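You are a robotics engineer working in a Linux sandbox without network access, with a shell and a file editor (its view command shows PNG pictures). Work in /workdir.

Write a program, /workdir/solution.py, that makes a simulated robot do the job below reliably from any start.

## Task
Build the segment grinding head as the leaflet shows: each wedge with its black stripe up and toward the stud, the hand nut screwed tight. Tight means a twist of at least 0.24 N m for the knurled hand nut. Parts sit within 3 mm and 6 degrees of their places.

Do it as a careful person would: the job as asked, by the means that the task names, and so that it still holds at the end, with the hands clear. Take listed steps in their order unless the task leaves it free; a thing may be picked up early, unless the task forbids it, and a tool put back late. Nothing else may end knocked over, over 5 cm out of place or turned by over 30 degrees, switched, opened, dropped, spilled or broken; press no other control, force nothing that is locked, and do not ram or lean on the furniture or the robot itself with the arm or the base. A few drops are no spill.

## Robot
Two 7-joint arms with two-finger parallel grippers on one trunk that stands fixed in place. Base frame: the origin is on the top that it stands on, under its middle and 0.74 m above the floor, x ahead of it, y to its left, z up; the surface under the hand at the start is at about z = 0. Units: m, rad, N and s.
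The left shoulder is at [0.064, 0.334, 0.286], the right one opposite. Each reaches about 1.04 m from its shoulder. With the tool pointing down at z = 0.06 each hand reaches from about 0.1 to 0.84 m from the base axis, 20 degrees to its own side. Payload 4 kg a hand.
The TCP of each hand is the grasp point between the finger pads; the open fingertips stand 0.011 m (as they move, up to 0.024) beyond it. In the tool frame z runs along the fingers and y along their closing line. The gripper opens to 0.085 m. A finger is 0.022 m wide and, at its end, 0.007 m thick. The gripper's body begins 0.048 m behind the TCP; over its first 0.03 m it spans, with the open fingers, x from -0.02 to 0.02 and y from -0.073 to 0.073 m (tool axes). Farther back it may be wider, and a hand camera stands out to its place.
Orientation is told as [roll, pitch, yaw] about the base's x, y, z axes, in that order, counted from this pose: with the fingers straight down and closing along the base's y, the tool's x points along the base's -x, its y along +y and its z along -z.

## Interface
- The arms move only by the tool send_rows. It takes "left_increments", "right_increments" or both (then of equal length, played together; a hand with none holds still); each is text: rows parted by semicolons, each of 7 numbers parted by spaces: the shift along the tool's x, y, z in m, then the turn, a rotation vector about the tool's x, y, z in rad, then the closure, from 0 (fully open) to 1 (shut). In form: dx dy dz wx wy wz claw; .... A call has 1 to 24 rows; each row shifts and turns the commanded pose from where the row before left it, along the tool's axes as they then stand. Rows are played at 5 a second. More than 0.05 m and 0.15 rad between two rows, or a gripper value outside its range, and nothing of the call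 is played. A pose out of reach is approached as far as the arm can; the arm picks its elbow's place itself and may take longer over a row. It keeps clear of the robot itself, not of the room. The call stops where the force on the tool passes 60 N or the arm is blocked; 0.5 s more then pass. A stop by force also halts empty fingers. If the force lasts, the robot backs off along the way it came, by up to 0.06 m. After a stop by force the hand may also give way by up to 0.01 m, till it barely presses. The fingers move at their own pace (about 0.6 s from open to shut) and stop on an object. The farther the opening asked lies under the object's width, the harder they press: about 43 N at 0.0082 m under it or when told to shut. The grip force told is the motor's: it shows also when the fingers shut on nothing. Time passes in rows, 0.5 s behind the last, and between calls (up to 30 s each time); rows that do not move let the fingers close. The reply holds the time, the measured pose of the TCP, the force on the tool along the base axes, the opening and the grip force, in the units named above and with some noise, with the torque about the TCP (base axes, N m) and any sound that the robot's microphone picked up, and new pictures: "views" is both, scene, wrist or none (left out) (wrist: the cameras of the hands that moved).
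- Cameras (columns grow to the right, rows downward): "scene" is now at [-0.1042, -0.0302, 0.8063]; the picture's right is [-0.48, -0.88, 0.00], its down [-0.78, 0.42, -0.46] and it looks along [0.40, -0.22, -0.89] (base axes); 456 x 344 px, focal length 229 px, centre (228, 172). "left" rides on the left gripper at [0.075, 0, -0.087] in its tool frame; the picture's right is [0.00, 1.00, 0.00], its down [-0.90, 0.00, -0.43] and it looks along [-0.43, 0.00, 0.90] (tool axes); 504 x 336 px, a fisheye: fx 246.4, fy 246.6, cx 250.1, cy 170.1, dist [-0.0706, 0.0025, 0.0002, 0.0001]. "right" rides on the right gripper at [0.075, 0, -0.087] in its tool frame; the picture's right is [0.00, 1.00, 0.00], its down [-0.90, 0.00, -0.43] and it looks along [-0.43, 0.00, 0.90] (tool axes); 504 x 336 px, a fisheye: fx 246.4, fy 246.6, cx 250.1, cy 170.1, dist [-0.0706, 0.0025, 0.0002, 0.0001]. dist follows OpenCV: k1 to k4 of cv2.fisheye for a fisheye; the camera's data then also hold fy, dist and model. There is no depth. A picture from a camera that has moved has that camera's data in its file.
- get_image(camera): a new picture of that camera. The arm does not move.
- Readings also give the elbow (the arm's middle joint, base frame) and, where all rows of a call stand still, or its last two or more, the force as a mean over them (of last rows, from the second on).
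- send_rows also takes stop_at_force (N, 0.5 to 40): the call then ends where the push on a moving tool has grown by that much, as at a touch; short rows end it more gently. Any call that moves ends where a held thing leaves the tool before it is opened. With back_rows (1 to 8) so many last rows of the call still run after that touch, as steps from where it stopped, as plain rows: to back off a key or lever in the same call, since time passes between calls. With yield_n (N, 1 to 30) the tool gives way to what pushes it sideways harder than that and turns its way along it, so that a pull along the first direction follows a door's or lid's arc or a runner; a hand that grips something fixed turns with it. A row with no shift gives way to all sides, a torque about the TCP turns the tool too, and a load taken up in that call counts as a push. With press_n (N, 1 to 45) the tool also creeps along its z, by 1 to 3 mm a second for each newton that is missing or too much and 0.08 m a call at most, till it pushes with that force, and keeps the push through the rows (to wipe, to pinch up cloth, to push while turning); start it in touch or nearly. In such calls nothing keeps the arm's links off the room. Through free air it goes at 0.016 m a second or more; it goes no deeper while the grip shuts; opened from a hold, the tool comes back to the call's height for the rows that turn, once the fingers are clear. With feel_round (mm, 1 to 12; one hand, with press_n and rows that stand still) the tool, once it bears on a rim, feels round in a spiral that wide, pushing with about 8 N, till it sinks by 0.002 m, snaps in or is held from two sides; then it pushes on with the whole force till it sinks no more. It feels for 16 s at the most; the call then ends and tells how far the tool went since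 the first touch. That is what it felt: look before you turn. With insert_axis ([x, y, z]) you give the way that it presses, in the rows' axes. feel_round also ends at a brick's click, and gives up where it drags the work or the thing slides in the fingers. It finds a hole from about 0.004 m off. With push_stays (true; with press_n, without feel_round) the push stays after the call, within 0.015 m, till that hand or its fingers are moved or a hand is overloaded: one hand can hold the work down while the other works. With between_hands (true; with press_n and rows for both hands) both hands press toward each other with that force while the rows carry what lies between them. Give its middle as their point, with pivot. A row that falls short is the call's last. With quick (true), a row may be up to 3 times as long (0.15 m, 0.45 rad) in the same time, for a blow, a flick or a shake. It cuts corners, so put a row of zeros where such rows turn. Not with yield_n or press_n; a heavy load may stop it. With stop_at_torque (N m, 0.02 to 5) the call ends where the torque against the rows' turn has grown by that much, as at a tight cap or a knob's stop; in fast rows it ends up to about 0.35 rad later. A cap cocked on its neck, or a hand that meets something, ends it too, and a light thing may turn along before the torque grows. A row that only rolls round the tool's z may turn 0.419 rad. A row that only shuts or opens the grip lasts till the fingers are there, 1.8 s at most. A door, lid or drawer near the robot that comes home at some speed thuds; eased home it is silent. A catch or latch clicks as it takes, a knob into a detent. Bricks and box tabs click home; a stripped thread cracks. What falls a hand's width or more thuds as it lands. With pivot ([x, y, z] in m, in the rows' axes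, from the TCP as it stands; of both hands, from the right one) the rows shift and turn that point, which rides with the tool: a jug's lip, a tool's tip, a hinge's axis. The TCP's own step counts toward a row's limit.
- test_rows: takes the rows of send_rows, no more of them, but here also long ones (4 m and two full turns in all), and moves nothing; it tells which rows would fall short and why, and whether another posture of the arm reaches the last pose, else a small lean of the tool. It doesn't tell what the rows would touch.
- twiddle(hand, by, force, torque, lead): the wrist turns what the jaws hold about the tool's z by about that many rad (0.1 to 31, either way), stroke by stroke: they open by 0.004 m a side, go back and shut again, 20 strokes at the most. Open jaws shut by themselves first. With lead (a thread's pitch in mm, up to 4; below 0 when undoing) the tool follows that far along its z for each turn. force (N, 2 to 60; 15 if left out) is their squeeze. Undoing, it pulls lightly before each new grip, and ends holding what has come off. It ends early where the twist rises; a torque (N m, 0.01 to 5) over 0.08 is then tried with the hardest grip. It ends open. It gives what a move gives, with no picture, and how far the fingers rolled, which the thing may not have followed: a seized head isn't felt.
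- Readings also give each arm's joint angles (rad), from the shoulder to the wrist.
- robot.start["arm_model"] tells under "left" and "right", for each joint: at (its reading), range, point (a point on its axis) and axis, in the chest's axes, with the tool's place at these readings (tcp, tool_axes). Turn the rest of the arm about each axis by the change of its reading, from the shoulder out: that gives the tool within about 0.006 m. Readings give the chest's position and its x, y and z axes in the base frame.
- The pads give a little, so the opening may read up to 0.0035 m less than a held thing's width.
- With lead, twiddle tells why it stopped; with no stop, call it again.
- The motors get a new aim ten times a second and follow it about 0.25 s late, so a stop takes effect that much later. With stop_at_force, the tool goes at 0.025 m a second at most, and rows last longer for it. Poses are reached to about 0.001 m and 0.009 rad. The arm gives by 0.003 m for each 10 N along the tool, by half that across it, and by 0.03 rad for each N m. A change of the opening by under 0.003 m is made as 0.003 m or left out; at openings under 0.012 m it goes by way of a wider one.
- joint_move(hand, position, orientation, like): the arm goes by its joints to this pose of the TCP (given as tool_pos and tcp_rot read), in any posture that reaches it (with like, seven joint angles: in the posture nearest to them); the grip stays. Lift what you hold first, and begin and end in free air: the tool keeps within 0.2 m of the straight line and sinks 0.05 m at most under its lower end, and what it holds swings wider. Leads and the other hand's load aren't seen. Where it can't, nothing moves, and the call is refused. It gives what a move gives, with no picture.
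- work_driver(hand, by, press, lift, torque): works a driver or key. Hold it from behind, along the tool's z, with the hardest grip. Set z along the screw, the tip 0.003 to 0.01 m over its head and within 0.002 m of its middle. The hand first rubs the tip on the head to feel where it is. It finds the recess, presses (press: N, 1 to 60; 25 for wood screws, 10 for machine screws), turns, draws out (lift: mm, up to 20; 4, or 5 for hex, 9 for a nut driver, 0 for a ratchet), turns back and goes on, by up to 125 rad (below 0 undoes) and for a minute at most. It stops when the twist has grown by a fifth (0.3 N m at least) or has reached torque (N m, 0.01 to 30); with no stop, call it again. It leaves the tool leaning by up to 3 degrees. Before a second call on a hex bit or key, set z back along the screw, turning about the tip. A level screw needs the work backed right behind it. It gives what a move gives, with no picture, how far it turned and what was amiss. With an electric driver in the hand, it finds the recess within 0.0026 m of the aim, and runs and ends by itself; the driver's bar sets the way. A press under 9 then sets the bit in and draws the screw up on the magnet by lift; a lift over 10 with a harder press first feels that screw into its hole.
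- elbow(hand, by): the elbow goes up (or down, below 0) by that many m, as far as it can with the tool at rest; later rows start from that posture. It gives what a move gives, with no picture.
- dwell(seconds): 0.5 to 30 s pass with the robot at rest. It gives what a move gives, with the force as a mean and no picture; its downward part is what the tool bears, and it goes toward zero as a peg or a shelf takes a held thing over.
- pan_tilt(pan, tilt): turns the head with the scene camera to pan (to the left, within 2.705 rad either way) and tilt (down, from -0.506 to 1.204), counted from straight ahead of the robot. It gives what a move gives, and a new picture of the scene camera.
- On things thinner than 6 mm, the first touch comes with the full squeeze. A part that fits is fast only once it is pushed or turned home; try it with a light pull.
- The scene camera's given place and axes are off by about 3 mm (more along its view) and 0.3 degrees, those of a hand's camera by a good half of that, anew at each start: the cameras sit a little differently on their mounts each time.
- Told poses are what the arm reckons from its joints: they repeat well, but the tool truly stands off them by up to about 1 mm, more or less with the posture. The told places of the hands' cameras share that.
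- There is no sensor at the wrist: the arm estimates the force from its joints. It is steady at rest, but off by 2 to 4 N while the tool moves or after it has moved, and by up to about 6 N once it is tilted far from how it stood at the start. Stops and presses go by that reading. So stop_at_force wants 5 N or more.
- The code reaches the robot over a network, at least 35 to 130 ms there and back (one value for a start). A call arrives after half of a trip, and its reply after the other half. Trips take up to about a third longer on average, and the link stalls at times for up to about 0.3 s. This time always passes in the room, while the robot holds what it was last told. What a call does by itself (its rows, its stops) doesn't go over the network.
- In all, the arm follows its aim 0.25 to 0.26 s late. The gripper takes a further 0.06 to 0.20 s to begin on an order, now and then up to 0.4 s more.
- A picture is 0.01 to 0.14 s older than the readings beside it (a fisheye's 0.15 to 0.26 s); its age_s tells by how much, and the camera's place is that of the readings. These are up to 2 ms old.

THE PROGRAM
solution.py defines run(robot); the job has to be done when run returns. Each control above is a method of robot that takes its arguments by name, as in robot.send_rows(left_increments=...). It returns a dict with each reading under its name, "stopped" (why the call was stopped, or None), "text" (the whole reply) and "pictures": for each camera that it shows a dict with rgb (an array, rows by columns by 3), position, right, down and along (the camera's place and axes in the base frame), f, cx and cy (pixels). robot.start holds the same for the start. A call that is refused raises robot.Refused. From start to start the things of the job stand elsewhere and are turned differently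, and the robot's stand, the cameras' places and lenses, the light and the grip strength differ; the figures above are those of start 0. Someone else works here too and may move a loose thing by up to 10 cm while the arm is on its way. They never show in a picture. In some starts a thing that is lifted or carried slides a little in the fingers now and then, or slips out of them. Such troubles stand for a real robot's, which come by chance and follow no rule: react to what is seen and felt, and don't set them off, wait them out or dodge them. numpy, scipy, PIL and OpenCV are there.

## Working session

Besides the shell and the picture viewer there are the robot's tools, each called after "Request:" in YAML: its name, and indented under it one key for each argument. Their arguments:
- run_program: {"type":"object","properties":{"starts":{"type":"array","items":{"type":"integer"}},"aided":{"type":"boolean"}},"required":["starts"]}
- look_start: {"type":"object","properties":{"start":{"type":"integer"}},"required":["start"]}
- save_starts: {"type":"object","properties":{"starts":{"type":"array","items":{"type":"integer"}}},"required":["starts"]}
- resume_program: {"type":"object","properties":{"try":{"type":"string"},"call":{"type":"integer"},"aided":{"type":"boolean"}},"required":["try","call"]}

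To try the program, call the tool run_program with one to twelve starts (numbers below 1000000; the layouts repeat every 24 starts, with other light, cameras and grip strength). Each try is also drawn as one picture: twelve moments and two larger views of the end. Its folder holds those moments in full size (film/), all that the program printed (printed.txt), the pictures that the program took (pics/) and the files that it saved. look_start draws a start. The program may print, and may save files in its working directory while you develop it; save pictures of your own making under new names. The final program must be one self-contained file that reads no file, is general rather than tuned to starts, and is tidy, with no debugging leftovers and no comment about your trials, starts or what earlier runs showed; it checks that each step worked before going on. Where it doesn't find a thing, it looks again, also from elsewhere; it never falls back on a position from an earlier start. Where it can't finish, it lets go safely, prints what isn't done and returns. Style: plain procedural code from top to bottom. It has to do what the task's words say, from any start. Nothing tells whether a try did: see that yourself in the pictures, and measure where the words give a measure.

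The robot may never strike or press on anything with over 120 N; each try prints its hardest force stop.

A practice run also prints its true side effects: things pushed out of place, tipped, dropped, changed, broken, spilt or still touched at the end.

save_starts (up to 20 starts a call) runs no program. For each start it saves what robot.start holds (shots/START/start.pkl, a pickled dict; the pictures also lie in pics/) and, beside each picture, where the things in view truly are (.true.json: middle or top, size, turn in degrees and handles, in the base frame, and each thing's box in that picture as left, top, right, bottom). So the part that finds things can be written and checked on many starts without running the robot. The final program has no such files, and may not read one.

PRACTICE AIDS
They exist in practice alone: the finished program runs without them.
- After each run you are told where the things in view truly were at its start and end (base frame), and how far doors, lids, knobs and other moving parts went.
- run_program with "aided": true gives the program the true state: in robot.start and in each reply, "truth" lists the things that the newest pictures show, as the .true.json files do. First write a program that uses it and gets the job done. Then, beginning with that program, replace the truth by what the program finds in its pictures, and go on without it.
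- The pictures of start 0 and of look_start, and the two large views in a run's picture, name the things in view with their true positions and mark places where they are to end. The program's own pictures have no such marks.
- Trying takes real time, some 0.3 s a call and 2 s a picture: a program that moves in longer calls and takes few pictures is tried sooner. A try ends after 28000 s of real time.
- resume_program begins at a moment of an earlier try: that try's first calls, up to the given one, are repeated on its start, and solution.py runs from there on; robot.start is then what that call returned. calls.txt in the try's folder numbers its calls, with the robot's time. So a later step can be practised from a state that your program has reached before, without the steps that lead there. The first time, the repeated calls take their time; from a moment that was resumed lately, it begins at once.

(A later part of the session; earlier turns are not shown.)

```bash
cd /workdir; ls; wc -l src/*.py main.py; cat build.sh; cat sol_dev.py; cat dev.py
```

```text
__pycache__
build.sh
ck
col.py
dev.py
dims.py
e1.py
e2.py
e3.py
e4.py
e5.py
e6.py
e7.py
e8.py
e9.py
e_.py
ed1.py
ed2.py
ed3.py
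endv.py
exp_drop.py
fithead.py
geo.py
jf.py
kv.py
layouts.txt
lg.sh
lg2.sh
lib.py
main.py
off.py
pics
pinfind.py
runs
shots
sol_dev.py
sol_drop.py
sol_pin.py
solution.py
src
st.py
start0
sub.py
t1.py
t10.py
t11.py
t12.py
t13.py
t14.py
t15.py
t16.py
t17.py
t18.py
t19.py
t2.py
t20.py
t21.py
t22.py
t23.py
t24.py
t25.py
t26.py
t27.py
t28.py
t29.py
t3.py
t30.py
t31.py
t32.py
t33.py
t34.py
t35.py
t36.py
t4.py
t5.py
t6.py
t7.py
t8.py
t9.py
tr.py
view
vw.py
   284 src/a_base.py
   304 src/b_move.py
   168 src/c_see.py
   309 src/d_shape.py
   408 src/e_find.py
   131 src/f_plan.py
   566 src/g_job.py
  2170 main.py
  4340 total
#!/bin/bash
cd /workdir; cat src/[a-z]_*.py > main.py
import sys; sys.path.insert(0,"/workdir")
from tr import *
REC['loud']=True; REC['ck']=None
run=guarded(M.run)
"development wrapper: records pictures, readings and truth"
import sys,time,pickle,json,traceback; sys.path.insert(0,'/workdir')
import main as M
from main import *
np.set_printoptions(precision=4,suppress=True,linewidth=200)
REC={'views':[],'truth':[],'log':[]}
_dev=M.develop
def slim(r): return {k:v for k,v in r.items() if k not in('pictures','text','truth')}
def develop_rec(camera,raw):
    v=_dev(camera,raw); v['index']=len(REC['views']); REC['views'].append((camera,raw,slim(LINK['now']))); return v
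M.develop=develop_rec
class Spy:
    def __init__(s,r): s.r=r; s.start=r.start; s.Refused=r.Refused; s.calls=0; REC['start']=slim(r.start); REC['truth'].append(r.start.get('truth'))
    def __getattr__(s,n):
        f=getattr(s.r,n)
        def g(**k):
            s.calls+=1
            if n=='send_rows' and REC.get('drop'):
                out=fumble(s,k)
                if out: REC['log'].append(1); return out
            try: out=f(**k)
            except s.r.Refused as e: say('REFUSED',n,str(e)[:200]); raise
            if n=='get_image': REC['truth'].append(out.get('truth'))
            if n=='test_rows' and not out['text'].startswith('every row'): say('  test:',out['text'][:110])
            if n!='test_rows' and REC.get('loud') and (out.get('stopped') and 'as much as was asked' not in out['stopped'] or 'as far as the arm' in out['text']): say('  stop:',n,str(out.get('stopped'))[:150],'SHORT' if 'as far as' in out['text'] else '')
            if n=='joint_move' and REC.get('loud'): say('  jm',k['hand'])
            return out
        return g
def say(*a):
    with open('log.txt','a') as f: print('[%6.1f #%d]'%(LINK['now'].get('clock',0),getattr(LINK.get('robot'),'calls',0)),*a,file=f)
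def verdict():
    T={(t['name'],tuple(t['centre'])):t for ts in REC['truth'][-2:] for t in ts or []}.values(); out={}
    for t in T:
        for k in ORDER:
            if k in t['name']:
                P=WORLD['bench']@places_of(k); d=norm(P[:,:3,3]-t['centre']); i=d.argmin()
                dy=abs(np.degrees(wrap(np.radians(t['yaw']-yaw(P[i]))))) if k=='wedge' else 0
                out.setdefault(k,[]).append((d[i]*1000,max(min(t['tilt'],180-t['tilt']) if k!='wedge' else t['tilt'],dy)))
    print('VERDICT',{k:(len(v),round(float(max(a for a,b in v)),1),round(max(b for a,b in v))) for k,v in out.items()})
def yaw(T): return np.degrees(np.arctan2(T[1,0],T[0,0]))
def mm(T): return np.r_[T[:3,3]*1000,np.degrees(Rotation.from_matrix(T[:3,:3]).as_rotvec())].round(2)
def dump():
    REC.update(bench=WORLD.get('bench'),hands=WORLD.get('hands'),mounts={c:v['mount'] for c,v in CAMERAS.items()})
    pickle.dump(REC,open('rec.pkl','wb'))
def guarded(f):
    def run(robot):
        t=time.process_time()
        try: f(Spy(robot))
        except Exception: traceback.print_exc(file=sys.stdout)
        dump(); REC['truth'][-1] and 'bench' in WORLD and verdict(); say('cpu',round(time.process_time()-t,1),'pictures',len(REC['views']))
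    return run
def checkpoint(name):
    n=LINK['robot'].calls
    pickle.dump((n,ARMS,CAMERAS,WORLD,{k:(slim(v) if k=='now' else v) for k,v in LINK.items() if k!='robot'},REC['start']),open(f'/workdir/ck/{name}.pkl','wb')); say('checkpoint',name,'call',n)
def restore(robot,name):
    n,a,c,w,l,REC['start']=pickle.load(open(f'/workdir/ck/{name}.pkl','rb'))
    for s,v in ((ARMS,a),(CAMERAS,c),(WORLD,w),(LINK,l)): s.clear(); s.update(v)
    LINK['robot']=robot; robot.calls=n; REC['cameras']=c
def keep(v,tag,**k):
    REC.setdefault('kept',[]).append(dict(view={a:b for a,b in v.items() if a not in('colours','backdrop')},tag=tag,now=slim(LINK['now']),parts=[dict(p) for p in WORLD['parts']],bench=WORLD['bench'],**k))
def force(h): return np.array(LINK['now'][h+'_ft_force'])
def true_of(name):
    return [(t['centre'],t['yaw'],t['tilt']) for t in REC['truth'][-1] or [] if name in t['name']]

def fumble(s,k):
    "practice only: lets a carried part fall"
    key=[x for x in k if x.endswith('_increments')][0]; h=key[:-11]; part=ARMS[h]['part']; rows=k[key].split('; ')
    if part is None or len(k)>1 or len(rows)<3 or ARMS[h]['aim'][2,3]<.13: return
    rng=REC.setdefault('rng',np.random.default_rng(int(abs(sum(REC['start']['left_tool_pos']))*1e4)+REC.get('seed',0)))
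    left=REC['drop'].get(part['kind'],0); on_head=norm(bench_point(tool(h)[:3,3]))<.1
    if left<=0 or on_head or rng.random()>(.7 if COUNTS[part['kind']]<3 else .3): return
    if 'raise_part' in [f.name for f in traceback.extract_stack()] and rng.random()>.15: return
    REC['drop'][part['kind']]-=1; n=max(3 if tool(h)[2,3]<.1 else 1,rng.integers(1,max(2,min(len(rows)*3//4,14))))
    wide=1-min(OPEN,width(h)+.012)/OPEN
    s.r.send_rows(**{key:'; '.join(rows[:n])}); s.r.send_rows(**{key:'0 0 0 0 0 0 %f'%wide}); out=s.r.send_rows(**{key:'0 0 0 0 0 0 1'}); s.calls+=2
    out['stopped']='the held thing left the tool (FUMBLE)'; return out
```

```bash
cd /workdir; cat src/a_base.py src/b_move.py
```

```text
"""Builds the segment grinding head: pins, sleeve, wedges, clamp disc, segments, hand nut.

Poses are 4 x 4 matrices in the base frame. The bench frame has its origin under the head's
stud, x toward the leaflet and y to the left. Lengths are in metres, angles in radians.
"""
import cv2
import numpy as np
from scipy import ndimage
from scipy.spatial import ConvexHull, cKDTree
from scipy.spatial.transform import Rotation

HANDS = ("left", "right")
OPEN = 0.085
DOWN = np.diag([-1.0, 1.0, -1.0])
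UP = np.array([0.0, 0.0, 1.0])
LENS = np.array([0.075, 0.0, -0.087])

HEAD_TOP, HEAD_RADIUS = 0.056, 0.093
SLOT_OUTER, SLOT_MIDDLE, SLOT_INNER = 0.0813, 0.0627, 0.0479
SEGMENT_SLOT, WEDGE_SLOT = 0.0255, 0.0156
HOLE_PITCH, HOLE_RADIUS = 0.032, 0.0052
STUD_TOP, STUD_RADIUS, THREAD_PITCH, THREAD_LENGTH = 0.108, 0.006, 0.00175, 0.0106
WEDGE_HALF, WEDGE_SLOPE = 0.0079, np.radians(7)
PLATE, BOSS = 0.009, 0.019
POCKET_FLOOR, WEDGE_PITCH, WEDGE_TOP, PIN_TOP = 0.0355, 0.054, 0.070, 0.085

LINK = {}     # the robot and its newest readings
ARMS = {}     # per hand: kinematics, commanded pose, asked opening, held part
CAMERAS = {}  # per camera: white balance, mount correction, rays
WORLD = {}    # bench frame, racks, parts, kept pictures


# ---------------------------------------------------------------- geometry

def turn(axis, angle):
    """Rotation matrices about a coordinate axis (0, 1 or 2)."""
    angle = np.asarray(angle, float)
    i, j = (axis + 1) % 3, (axis + 2) % 3
    R = np.zeros(angle.shape + (3, 3))
    R[..., axis, axis] = 1
    R[..., i, i] = R[..., j, j] = np.cos(angle)
    R[..., j, i] = np.sin(angle)
    R[..., i, j] = -np.sin(angle)
    return R


def spin(vector):
    """Rotation matrices of rotation vectors."""
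    vector = np.asarray(vector, float)
    return Rotation.from_rotvec(vector.reshape(-1, 3)).as_matrix().reshape(vector.shape + (3,))


def pose(p=(0, 0, 0), R=np.eye(3)):
    p, R = np.asarray(p, float), np.asarray(R, float)
    T = np.zeros(np.broadcast_shapes(p.shape[:-1], R.shape[:-2]) + (4, 4))
    T[..., :3, :3], T[..., :3, 3], T[..., 3, 3] = R, p, 1
    return T


def inverse(T):
    R = np.swapaxes(T[..., :3, :3], -1, -2)
    return pose(-(R @ T[..., :3, 3:])[..., 0], R)


def carry(T, points):
    return np.asarray(points) @ np.swapaxes(T[..., :3, :3], -1, -2) + T[..., None, :3, 3]


def shifted(T, by):
    return pose(T[..., :3, 3] + by, T[..., :3, :3])


def difference(A, B):
    """Distance and angle between two poses."""
    cosine = ((A[..., :3, :3] * B[..., :3, :3]).sum((-1, -2)) - 1) / 2
    return norm(A[..., :3, 3] - B[..., :3, 3]), np.arccos(np.clip(cosine, -1, 1))


def norm(v):
    return np.sqrt((np.asarray(v) ** 2).sum(-1))


def wrap(angle):
    return (angle + np.pi) % (2 * np.pi) - np.pi


def lean_of(axis):
    """Rotation vector of the shortest turn from straight up to an axis."""
    side = np.cross(UP, axis) + [1e-12, 0, 0]
    return side / (norm(side) + 1e-30) * np.arctan2(norm(side), axis[2])


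def grid(*axes):
    return np.stack(np.meshgrid(*axes, indexing="ij"), -1).reshape(-1, len(axes)).astype(float)


def box(T, size):
    return T, np.array(size) / 2, 0.0


def cylinder(T, radius, height):
    return T, np.array([0, 0, height / 2]), radius


def rod(a, b, radius):
    """A cylinder round the line from a to b that also covers both ends."""
    length = norm(b - a)
    return cylinder(pose((a + b) / 2, spin(lean_of((b - a) / length))), radius, length + 1.7 * radius)


def distance(solid, points):
    """Signed distance of points from a box or a cylinder."""
    T, half, radius = solid
    d = np.abs((points - T[:3, 3]) @ T[:3, :3]) - half
    flat = np.hypot(np.maximum(d[..., 0], 0), np.maximum(d[..., 1], 0)) - radius
    flat += np.minimum(np.maximum(d[..., 0], d[..., 1]), 0)
    return np.hypot(np.maximum(flat, 0), np.maximum(d[..., 2], 0)) + np.minimum(np.maximum(flat, d[..., 2]), 0)


def ray_range(solid, origin, rays):
    """How far each ray runs to a solid; inf where it misses."""
    T, half, radius = solid
    o, d = (origin - T[:3, 3]) @ T[:3, :3], rays @ T[:3, :3] + 1e-9
    a, b = (-half - o) / d, (half - o) / d
    near, far = np.minimum(a, b), np.maximum(a, b)
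    if radius:
        square = d[..., 0] ** 2 + d[..., 1] ** 2
        middle = -(d[..., :2] @ o[:2]) / square
        root = middle ** 2 - (o[:2] @ o[:2] - radius ** 2) / square
        chord = np.sign(root) * np.sqrt(np.abs(root))
        near[..., :2], far[..., :2] = (middle - chord)[..., None], (middle + chord)[..., None]
    near, far = near.max(-1), far.min(-1)
    return np.where((near < far) & (near > 0), near, np.inf)


def clearance(centres, radii, solids):
    """Least gap between each set of balls and the solids, counted up to 0.05."""
    gap = np.full(centres.shape[:-1], 0.05)
    radii = np.broadcast_to(radii, gap.shape)
    for solid in solids:
        T, half, radius = solid
        extent = np.abs(T[:3, :3]) @ (half + [radius, radius, 0]) + 0.05 + radii.max(initial=0)
        near = np.abs(centres[..., 2] - T[2, 3]) < extent[2]
        near &= np.abs(centres[..., 1] - T[1, 3]) < extent[1]
        near &= np.abs(centres[..., 0] - T[0, 3]) < extent[0]
        gap[near] = np.minimum(gap[near], distance(solid, centres[near]) - radii[near])
    return gap.min(-1)


# ---------------------------------------------------------------- the robot's body

def read_arm(hand, start):
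    """Takes the arm's joints back to zero, where its axes are z, y, z, y, z, y, z."""
    model = start["arm_model"][hand]
    points, axes = np.array(model["point"] + [model["tcp"]]), np.array(model["axis"])
    for i, angle in enumerate(model["at"]):
        R = spin(-axes[i] / norm(axes[i]) * angle)
        points[i + 1:] = (points[i + 1:] - points[i]) @ R.T + points[i]
        axes[i + 1:] = axes[i + 1:] @ R.T
    points += start["chest position"]
    ARMS[hand] = {"points": points, "signs": np.sign(axes.sum(1)), "limits": np.array(model["range"]),
                  "shoulder": np.array([*points[0, :2], points[1, 2]]),
                  "aim": tool(hand), "opening": OPEN, "part": None}


def tool(hand):
    R = Rotation.from_euler("xyz", LINK["now"][hand + "_tcp_rot"]).as_matrix() @ DOWN
    return pose(LINK["now"][hand + "_tool_pos"], R)


def joints(hand):
    return np.array(LINK["now"][hand + "_joint angles"])


def width(hand):
    return LINK["now"][hand + "_gripper_width"]


def other(hand):
    return HANDS[hand == "left"]


def forward(hand, q):
    """The joints' places and the tool's pose."""
    arm = ARMS[hand]
    q = q * arm["signs"]
    R, places = np.eye(3), [np.broadcast_to(arm["points"][0], q.shape[:-1] + (3,))]
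    for i, link in enumerate(np.diff(arm["points"], axis=0)):
        R = R @ turn(1 if i % 2 else 2, q[..., i])
        places.append(places[-1] + R @ link)
    return np.stack(places, -2), pose(places[-1], R * [-1, -1, 1])


def zyz(R, flip):
    """Angles about z, y and z that make R; of the two sets, flip (1 or -1) picks one."""
    return (np.arctan2(flip * R[..., 1, 2], flip * R[..., 0, 2]), flip * np.arccos(np.clip(R[..., 2, 2], -1, 1)),
            np.arctan2(flip * R[..., 2, 1], -flip * R[..., 2, 0]))


def toward(direction):
    return turn(2, np.arctan2(direction[..., 1], direction[..., 0])) @ turn(1, np.arccos(direction[..., 2]))


def backward(hand, T, swivel):
    """Joint angles for tool poses, with the elbow swung out by swivel."""
    arm = ARMS[hand]
    upper, lower, last = np.diff(arm["points"][1::2, 2])
    wrist = T[..., :3, 3] - last * T[..., :3, 2] - arm["shoulder"]
    for _ in range(2):
        reach = norm(wrist)
        bend = np.arccos(np.clip((reach ** 2 - upper ** 2 - lower ** 2) / (2 * upper * lower), -1, 1))
        lift = np.arctan2(lower * np.sin(bend), upper + lower * np.cos(bend))
        A = toward(wrist / reach[..., None]) @ turn(2, swivel) @ turn(1, -lift)
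        B = np.swapaxes(A @ turn(1, bend), -1, -2) @ (T[..., :3, :3] * [-1, -1, 1])
        angles = *zyz(A, np.where(A[..., 2, 0] < 0, 1, -1)), bend, *zyz(B, np.where(B[..., 0, 2] > 0, 1, -1))
        q = np.stack(np.broadcast_arrays(*angles), -1) * arm["signs"]
        wrist = wrist + T[..., :3, 3] - forward(hand, q)[1][..., :3, 3]
    return q


def swivel_of(hand, q):
    places = forward(hand, q)[0] - ARMS[hand]["shoulder"]
    elbow = places[3] @ toward(places[5] / norm(places[5]))
    return np.arctan2(-elbow[1], -elbow[0])


def within_limits(hand, q, margin=0.08):
    low, high = ARMS[hand]["limits"].T
    inside = ((q > low + margin * np.array([1, 1, 1, 4, 1, 1, 1])) & (q < high - margin * np.array([1, 1, 1, 0.5, 1, 1, 2])))
    return inside.all(-1)


def tip_length(opening):
    """How far the fingertips stand beyond the TCP; they swing on an arc."""
    return np.sqrt(0.0571 ** 2 - (opening / 2 - 0.005) ** 2) - 0.0326


def hand_balls(opening):
    """The gripper, its camera and the wrist as balls (x, y, z, radius) in the tool frame."""
    side, tip, shut = opening / 2, tip_length(opening), OPEN - opening
    knuckle = np.array([0.063 - 0.1 * shut, -0.086 + 0.33 * shut])
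    heel = np.array([side + 0.024, tip - 0.055])
    finger = [grid([-0.0075, 0, 0.0075], [side + 0.0037], tip - np.arange(0.004, 0.04, 0.0077), [0.004]),
              grid([-0.011, 0.011], [side, side + 0.0075], [tip], [0]),
              grid([-0.008, 0.008], [side + 0.009], [tip - 0.045], [0.009]),
              grid([-0.009, 0.009], [side / 2 + 0.011], [tip / 2 - 0.063], [0.012])]
    finger += [grid([-0.008, 0.008], *(heel + t * (knuckle - heel))[:, None], [0.011]) for t in (0, 0.5, 1)]
    finger += [[[0, 0.016, -0.067, 0.02], [0, 0.028, -0.09, 0.022], [-0.042, 0.008, -0.093, 0.017],
                [-0.042, 0.008, -0.11, 0.017], [0.083, 0.009, -0.098, 0.021], [0.06, 0.022, -0.152, 0.027]]]
    finger = np.vstack(finger)
    body = grid([0], [0], [-0.13, -0.165, -0.2, -0.24, -0.28], [0.047])
    return np.vstack([finger, finger * [1, -1, 1, 1], [[0.055, 0, -0.112, 0.014]], body])


def arm_solids(hand):
    """The arm as it stands, from the shoulder to the fingertips."""
    places, T = forward(hand, joints(hand))
    return [rod(places[1], places[3], 0.06), rod(places[3], places[5], 0.055), rod(places[5], places[7], 0.045),
            box(T @ pose([0.022, 0, -0.075]), [0.16, 0.15, 0.2])]


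def trunk_solids():
    """The parts of the robot that never move: the arms' pedestals and the camera post."""
    solids = [cylinder(pose([0, 0, 0.03]), 0.05, 0.06), box(pose([-0.04, 0, 0.065]), [0.18, 0.066, 0.035]),
              box(pose([-0.065, 0, 0.45], turn(1, -0.15)), [0.06, 0.04, 0.78])]
    for hand in HANDS:
        shoulder = ARMS[hand]["shoulder"]
        solids += [cylinder(pose(shoulder * [1, 1, 0.5]), 0.05, shoulder[2]), cylinder(pose(shoulder), 0.066, 0.11)]
    return solids


def arm_gap(hand, q, solids):
    """Least gap of the arm's links from the solids, and of its hand from its upper arm."""
    places, T = forward(hand, q)
    share = np.linspace(0, 1, 5)[:, None]
    shoulder, elbow, wrist = (places[..., i:i + 1, :] for i in (1, 3, 5))
    links = np.concatenate([(shoulder + share * (elbow - shoulder))[..., 2:, :],
                            (elbow + share * (wrist - elbow))[..., 1:, :]], -2)
    gap = clearance(links, np.array([0.05, 0.055, 0.07, 0.06, 0.05, 0.05, 0.06]), solids)
    balls = hand_balls(OPEN)
    balls = balls[balls[:, 3] > 0.02]
    centres, upper = carry(T, balls[:, :3]) - shoulder, elbow - shoulder
    along = np.clip((centres * upper).sum(-1) / (upper ** 2).sum(-1), 0, 1)
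    return np.minimum(gap, (norm(centres - along[..., None] * upper) - balls[:, 3] - 0.055).min(-1))


# ---------------------------------------------------------------- what stands in the room

EASEL, LEAFLET_WIDTH = pose(R=turn(1, 0.57)), 0.42


def backdrop_solids():
    """The wall, the leaflets and the neighbouring job's things."""
    bench = WORLD["bench"]
    return [box(bench @ pose([0.89, 0, 0.5]), [1, 4, 3]),
            box(bench @ pose([0.05, 0.985, 0.025]), [0.4, 1.0, 0.05]),
            box(bench @ pose([0.05, 1.04, 0.06]), [0.4, 0.92, 0.12]),
            box(bench @ pose([0.16, 0.85, 0]) @ EASEL @ pose([0.1, 0, 0.155]), [0.2, 0.56, 0.31]),
            box(bench @ pose(WORLD["leaflet"]) @ EASEL @ pose([0.1, 0, 0.155]), [0.2, LEAFLET_WIDTH + 0.016, 0.31])]


def head_solids():
    bench = WORLD["bench"]
    return [box(bench @ pose([0, 0, 0.005]), [0.17, 0.17, 0.012]),
            cylinder(bench @ pose([0, 0, HEAD_TOP / 2]), HEAD_RADIUS, HEAD_TOP),
            cylinder(bench @ pose([0, 0, STUD_TOP / 2]), STUD_RADIUS, STUD_TOP)]


def bench_solids():
    return backdrop_solids() + head_solids()


def forget(part, point):
    """Marks a part as missing; it was last known near the point."""
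    part.update(pose=None, place=None, last=point * [1, 1, 0])


def solids_for(parts):
    return [solid for part in parts if part["pose"] is not None for solid in solids_of(part["kind"], part["pose"])]


def part_solids(leave_out=()):
    return solids_for(part for part in WORLD["parts"] if not any(part is p for p in leave_out))


def obstacles(hand, leave_out=()):
    """What a hand has to keep off. If the other one is still at work, it is counted as parked, with its upper arm upright."""
    table, shoulder = box(pose([0, 0, WORLD["floor"] - 0.5]), [4, 4, 1]), ARMS[other(hand)]["shoulder"]
    parked = [rod(shoulder, shoulder + 0.42 * UP, 0.08)] if LINK["busy"] == other(hand) else arm_solids(other(hand))
    return [table] + trunk_solids() + bench_solids() + part_solids(leave_out) + parked


def load_balls(hand):
    """The hand and what it holds, as balls in the tool frame."""
    arm = ARMS[hand]
    balls = hand_balls(OPEN if arm["part"] is None else width(hand))
    if arm["part"] is None:
        return np.vstack([balls, hand_balls(arm["opening"])])
    corners = carry(arm["grip"], KINDS[arm["part"]["kind"]]["skin"])
    return np.vstack([balls, np.c_[corners, np.full(len(corners), 0.003)]])


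def hand_gap(T, balls, solids):
    return clearance(carry(T, balls[:, :3]), balls[:, 3], solids)


# ---------------------------------------------------------------- moving

def note(reply, hand):
    """Keeps a reply's readings. Tells whether the hand got where it was sent."""
    LINK["now"] = reply
    off, turned = difference(ARMS[hand]["aim"], tool(hand))
    arrived = reply["stopped"] is None and off < 0.003 and turned < 0.02
    if reply["stopped"] is not None or "as far as the arm can" in reply["text"]:
        ARMS[hand]["aim"] = tool(hand)
    if ARMS[hand]["part"] is not None and width(hand) < 0.004:
        forget(ARMS[hand]["part"], tool(hand)[:3, 3])
        ARMS[hand]["part"] = None
    return arrived


def rows_for(hand, poses):
    steps = inverse(np.concatenate([ARMS[hand]["aim"][None], poses[:-1]])) @ poses
    rows = np.c_[steps[:, :3, 3], Rotation.from_matrix(steps[:, :3, :3]).as_rotvec(),
                 np.full(len(poses), np.clip(1 - ARMS[hand]["opening"] / OPEN, 0, 1))]
    return {hand + "_increments": "; ".join(" ".join(f"{v:.6f}" for v in row) for row in rows)}


def line(A, B, step=0.04):
    """Poses on the straight way from A to B, without A."""
    off, turned = difference(A, B)
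    count = int(max(off / step, turned / 0.13)) + 1
    share = np.arange(1, count + 1)[:, None] / count
    vector = Rotation.from_matrix(A[:3, :3].T @ B[:3, :3]).as_rotvec()
    return pose(A[:3, 3] + share * (B[:3, 3] - A[:3, 3]), A[:3, :3] @ spin(share * vector))


def in_reach(hand, poses):
    """Asks the robot whether it can follow these poses from where it stands."""
    some = poses[np.unique(np.linspace(0, len(poses) - 1, 24).round().astype(int))]
    try:
        return LINK["robot"].test_rows(**rows_for(hand, some))["text"].startswith("every row is in reach")
    except LINK["robot"].Refused:
        return False


def follow(hand, poses, **options):
    for first in range(0, len(poses), 24):
        rows = rows_for(hand, poses[first:first + 24])
        ARMS[hand]["aim"] = poses[first:first + 24][-1]
        reply = LINK["robot"].send_rows(**rows, **options)
        arrived = note(reply, hand)
        if "left the tool" in (reply["stopped"] or ""):
            note(LINK["robot"].dwell(seconds=1.5), hand)
        if reply["stopped"] is not None or "as far as the arm can" in reply["text"]:
            return False
    return arrived


def move(hand, T, step=0.04, **options):
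    return follow(hand, line(ARMS[hand]["aim"], T, step), **options)


def steer(hand, T, **options):
    """Moves to T, making up for how far the tool now stands off its aim."""
    lag = inverse(tool(hand)) @ ARMS[hand]["aim"]
    off, turned = difference(lag, np.eye(4))
    return move(hand, T @ lag if off < 0.003 and turned < 0.02 else T, **options)


def rest(hand, rows=1, **options):
    follow(hand, np.array([ARMS[hand]["aim"]] * rows), **options)


def set_opening(hand, opening):
    ARMS[hand]["opening"] = opening
    rest(hand)


def swing_joints(hand, T, q):
    angles = Rotation.from_matrix(T[:3, :3] @ DOWN).as_euler("xyz")
    try:
        reply = LINK["robot"].joint_move(hand=hand, position=T[:3, 3].tolist(), orientation=angles.tolist(), like=q.tolist())
    except LINK["robot"].Refused:
        return False
    ARMS[hand]["aim"] = T
    return note(reply, hand)


def polar(hand, T):
    """A tool pose seen from the arm's pedestal: bearing, radius, height, lean (2) and roll."""
    x, y = T[:2, 3] - ARMS[hand]["shoulder"][:2]
    R = turn(2, -np.arctan2(y, x)) @ T[:3, :3] @ DOWN
    lean = lean_of(R[:, 2])
    rolled = spin(-lean) @ R
    return np.array([np.arctan2(y, x), np.hypot(x, y), T[2, 3], *lean[:2], np.arctan2(rolled[1, 0], rolled[0, 0])])


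def from_polar(hand, values):
    bearing, radius, height, lean_x, lean_y, roll = np.moveaxis(values, -1, 0)
    foot = ARMS[hand]["shoulder"]
    p = np.stack([foot[0] + radius * np.cos(bearing), foot[1] + radius * np.sin(bearing), height], -1)
    return pose(p, turn(2, bearing) @ spin(np.stack([lean_x, lean_y, 0 * roll], -1)) @ turn(2, roll) @ DOWN)


def winding(hand, q):
    """How far the wrist is wound up, counted like the roll of polar."""
    q = q * ARMS[hand]["signs"]
    return -(q[..., 4] + q[..., 6])


def path_is_free(gaps):
    """A way may begin and end near things, but has to keep well off them in between."""
    share = np.linspace(0, 1, gaps.shape[-1])
    ends = np.minimum(gaps[..., :1] + 0.1 * share, gaps[..., -1:] + 0.1 * (1 - share)) - 0.002
    return (gaps >= np.minimum(ends, 0.025)).all(-1)


def arcs(hand, T, q):
    """Free ways to a pose that curve round the arm's pedestal, the shortest first."""
    now = joints(hand)
    a, b = polar(hand, ARMS[hand]["aim"]), polar(hand, T)
    wound = winding(hand, q) - winding(hand, now)
    b[5] = a[5] + wound + wrap(b[5] - a[5] - wound)
    share = np.linspace(0, 1, 41)[:, None]
    swivel = swivel_of(hand, now) + share[:, 0] * (swivel_of(hand, q) - swivel_of(hand, now))
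    balls, solids = load_balls(hand), obstacles(hand)
    bulges = grid([0, 0.07, -0.07, 0.15, -0.15], [0, 0.04, 0.09, 0.16, 0.25])
    for out, up in bulges[np.argsort(norm(bulges * [1.5, 1]))]:
        values = a + share * (b - a) + np.sin(np.pi * share) ** 0.7 * [0, out, up, 0, 0, 0]
        poses = from_polar(hand, values)
        angles = backward(hand, poses, swivel)
        bend = angles[3:-3, 3]
        if bend.max() > 2.52 or bend.min() < 0.2 or values[:, 1].min() < 0.05:
            continue
        if path_is_free(hand_gap(poses, balls, solids)) and path_is_free(arm_gap(hand, angles, solids)):
            off, turned = difference(poses[:-1], poses[1:])
            rows = np.r_[0, np.cumsum(np.maximum(off / 0.045, turned / 0.135) + 1e-6)]
            at = np.linspace(0, rows[-1], int(rows[-1]) + 2)[1:]
            yield from_polar(hand, np.stack([np.interp(at, rows, column) for column in values.T], -1))


def joint_path(hand, goal):
    """Postures that lead to a goal by free, straight moves of the joints. Trees of moves grow from both ends till they meet."""
    ends, balls, solids = np.array([joints(hand), goal]), load_balls(hand), obstacles(hand)
    weights, random = np.array([1, 1, 0.7, 0.7, 0.4, 0.5, 0.2]), np.random.default_rng(0)

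    def gaps(q):
        return np.minimum(hand_gap(forward(hand, q)[1], balls, solids), arm_gap(hand, q, solids))

    def farthest(a, b):
        q = np.linspace(a, b, int(norm((b - a) * weights) / 0.07) + 2)
        free = gaps(q) >= np.minimum((at_ends + 0.05 * norm((q[:, None] - ends) * weights)).min(1), 0.025)
        return b if free.all() else q[max(free.argmin() - 2, 0)]

    def grow(tree, target):
        branch = min(tree, key=lambda branch: norm((branch[-1] - target) * weights))
        tree.append(branch + [farthest(branch[-1], target)])
        return tree[-1][-1]

    at_ends, trees = gaps(ends) - 0.002, [[[end]] for end in ends]
    for k in range(200):
        target = ends[0] + random.uniform() * (goal - ends[0]) + random.normal(size=7) * min(0.15 + k / 60, 1) * 0.7
        tip = grow(trees[k % 2], np.clip(target, *(ARMS[hand]["limits"] * 0.92).T))
        if grow(trees[1 - k % 2], tip) is tip:
            left, path = trees[0][-1] + trees[1][-1][::-1], [ends[0]]
            while left:
                last = next(i for i in range(len(left) - 1, -1, -1) if i == 0 or farthest(path[-1], left[i]) is left[i])
                path, left = path + [left[last]], left[last + 1:]
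            return np.concatenate([np.linspace(a, b, int(np.abs(b - a)[:6].max() / 1.1) + 2)[1:] for a, b in zip(path, path[1:])])
    return None


def travel(hand, T, q):
    """Takes the hand through free air to the pose T, in about the posture q."""
    load = ARMS[hand]["part"]
    for tried, poses in enumerate(arcs(hand, T, q)):
        if in_reach(hand, poses):
            follow(hand, poses)
            break
        if tried == 2:
            break
    if ARMS[hand]["part"] is not load:
        return False
    now = joints(hand)
    off, turned = difference(tool(hand), T)
    if off < 0.004 and turned < 0.03:
        if abs(swivel_of(hand, now) - swivel_of(hand, q)) < 0.35 and np.abs(now - q)[4:].max() < 0.9:
            return True
    path = joint_path(hand, q)
    if path is None or not all(swing_joints(hand, forward(hand, via)[1], via) for via in path[:-1]):
        return False
    return swing_joints(hand, T, q)


SWIVELS = np.array([0, 0.3, -0.3, 0.6, -0.6, 0.95, -0.95])


def posture_for(hand, T, solids):
    """For tool poses in runs (runs x steps): the posture at each run's first pose, and its cost."""
    q = backward(hand, T[:, None], SWIVELS[:, None])
    fine = within_limits(hand, q).all(-1) & (np.abs(q[..., 5]).min(-1) > 0.15)
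    fine &= np.abs(q[..., 4:] - q[..., :1, 4:]).max((-1, -2)) < 1.2
    if fine.any():
        fine[fine] = arm_gap(hand, q[fine], solids).min(-1) > 0.008
    strain = np.clip(0.45 - np.abs(q[..., 5]), 0, 1) * 3 + np.clip(q[..., 3] - 2.4, 0, 1) * 6 + np.clip(0.7 - q[..., 3], 0, 1) * 2
    wrist = T[:, 0, :3, 3] - 0.25 * T[:, 0, :3, 2] - ARMS[hand]["shoulder"]
    behind_post = (wrist[:, 0] < 0) & (wrist[:, 1] * ARMS[hand]["shoulder"][1] < 0)
    cost = np.where(fine, np.abs(SWIVELS) + strain.max(-1) + 3 * behind_post[:, None], np.inf)
    best = cost.argmin(1)
    return q[np.arange(len(T)), best, 0], cost.min(1)


def effort(hand, T, q):
    """About how many seconds it takes to get to these poses and postures."""
    off = norm(T[..., :3, 3] - tool(hand)[:3, 3])
    return 4 * off + 1.4 * np.abs(q - joints(hand))[..., 4:].max(-1)


def go_to_best(hand, poses, costs, gap=0.02, limit=np.inf):
    """Goes to the cheapest of these poses that is free and in reach."""
    balls, solids = load_balls(hand), obstacles(hand)
    order = np.argsort(costs)
    order = order[costs[order] < limit]
    for first in range(0, len(order), 250):
        some = order[first:first + 250]
        some = some[hand_gap(poses[some], balls, solids) > gap]
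        if len(some):
            q, strain = posture_for(hand, poses[some, None], solids)
            total = costs[some] + strain + 0.1 * effort(hand, poses[some], q)
            for i in np.argsort(total)[:3]:
                if np.isfinite(total[i]) and travel(hand, poses[some[i]], q[i]):
                    return True
    return False


def park(hand):
    """Takes an arm up and swings it outward from the head, as far as the room allows."""
    bearings = np.linspace(polar(hand, WORLD["bench"])[0], 1.7 * np.sign(ARMS[hand]["shoulder"][1]), 10)
    poses = from_polar(hand, grid(bearings, [0.3, 0.24], [0.45], [0], [0], np.arange(-3, 3.2, 0.5))).reshape(10, -1, 4, 4)
    free = np.logical_and.accumulate(hand_gap(poses, hand_balls(OPEN), backdrop_solids()).max(1) > 0.04)
    return any(go_to_best(hand, some, -3 * norm(some[:, :2, 3] - ARMS[hand]["shoulder"][:2]), gap=0.04) for some in poses[free][::-1])


def take_turn(hand):
    if LINK["busy"] != hand:
        park(other(hand))
        LINK["busy"] = hand
```

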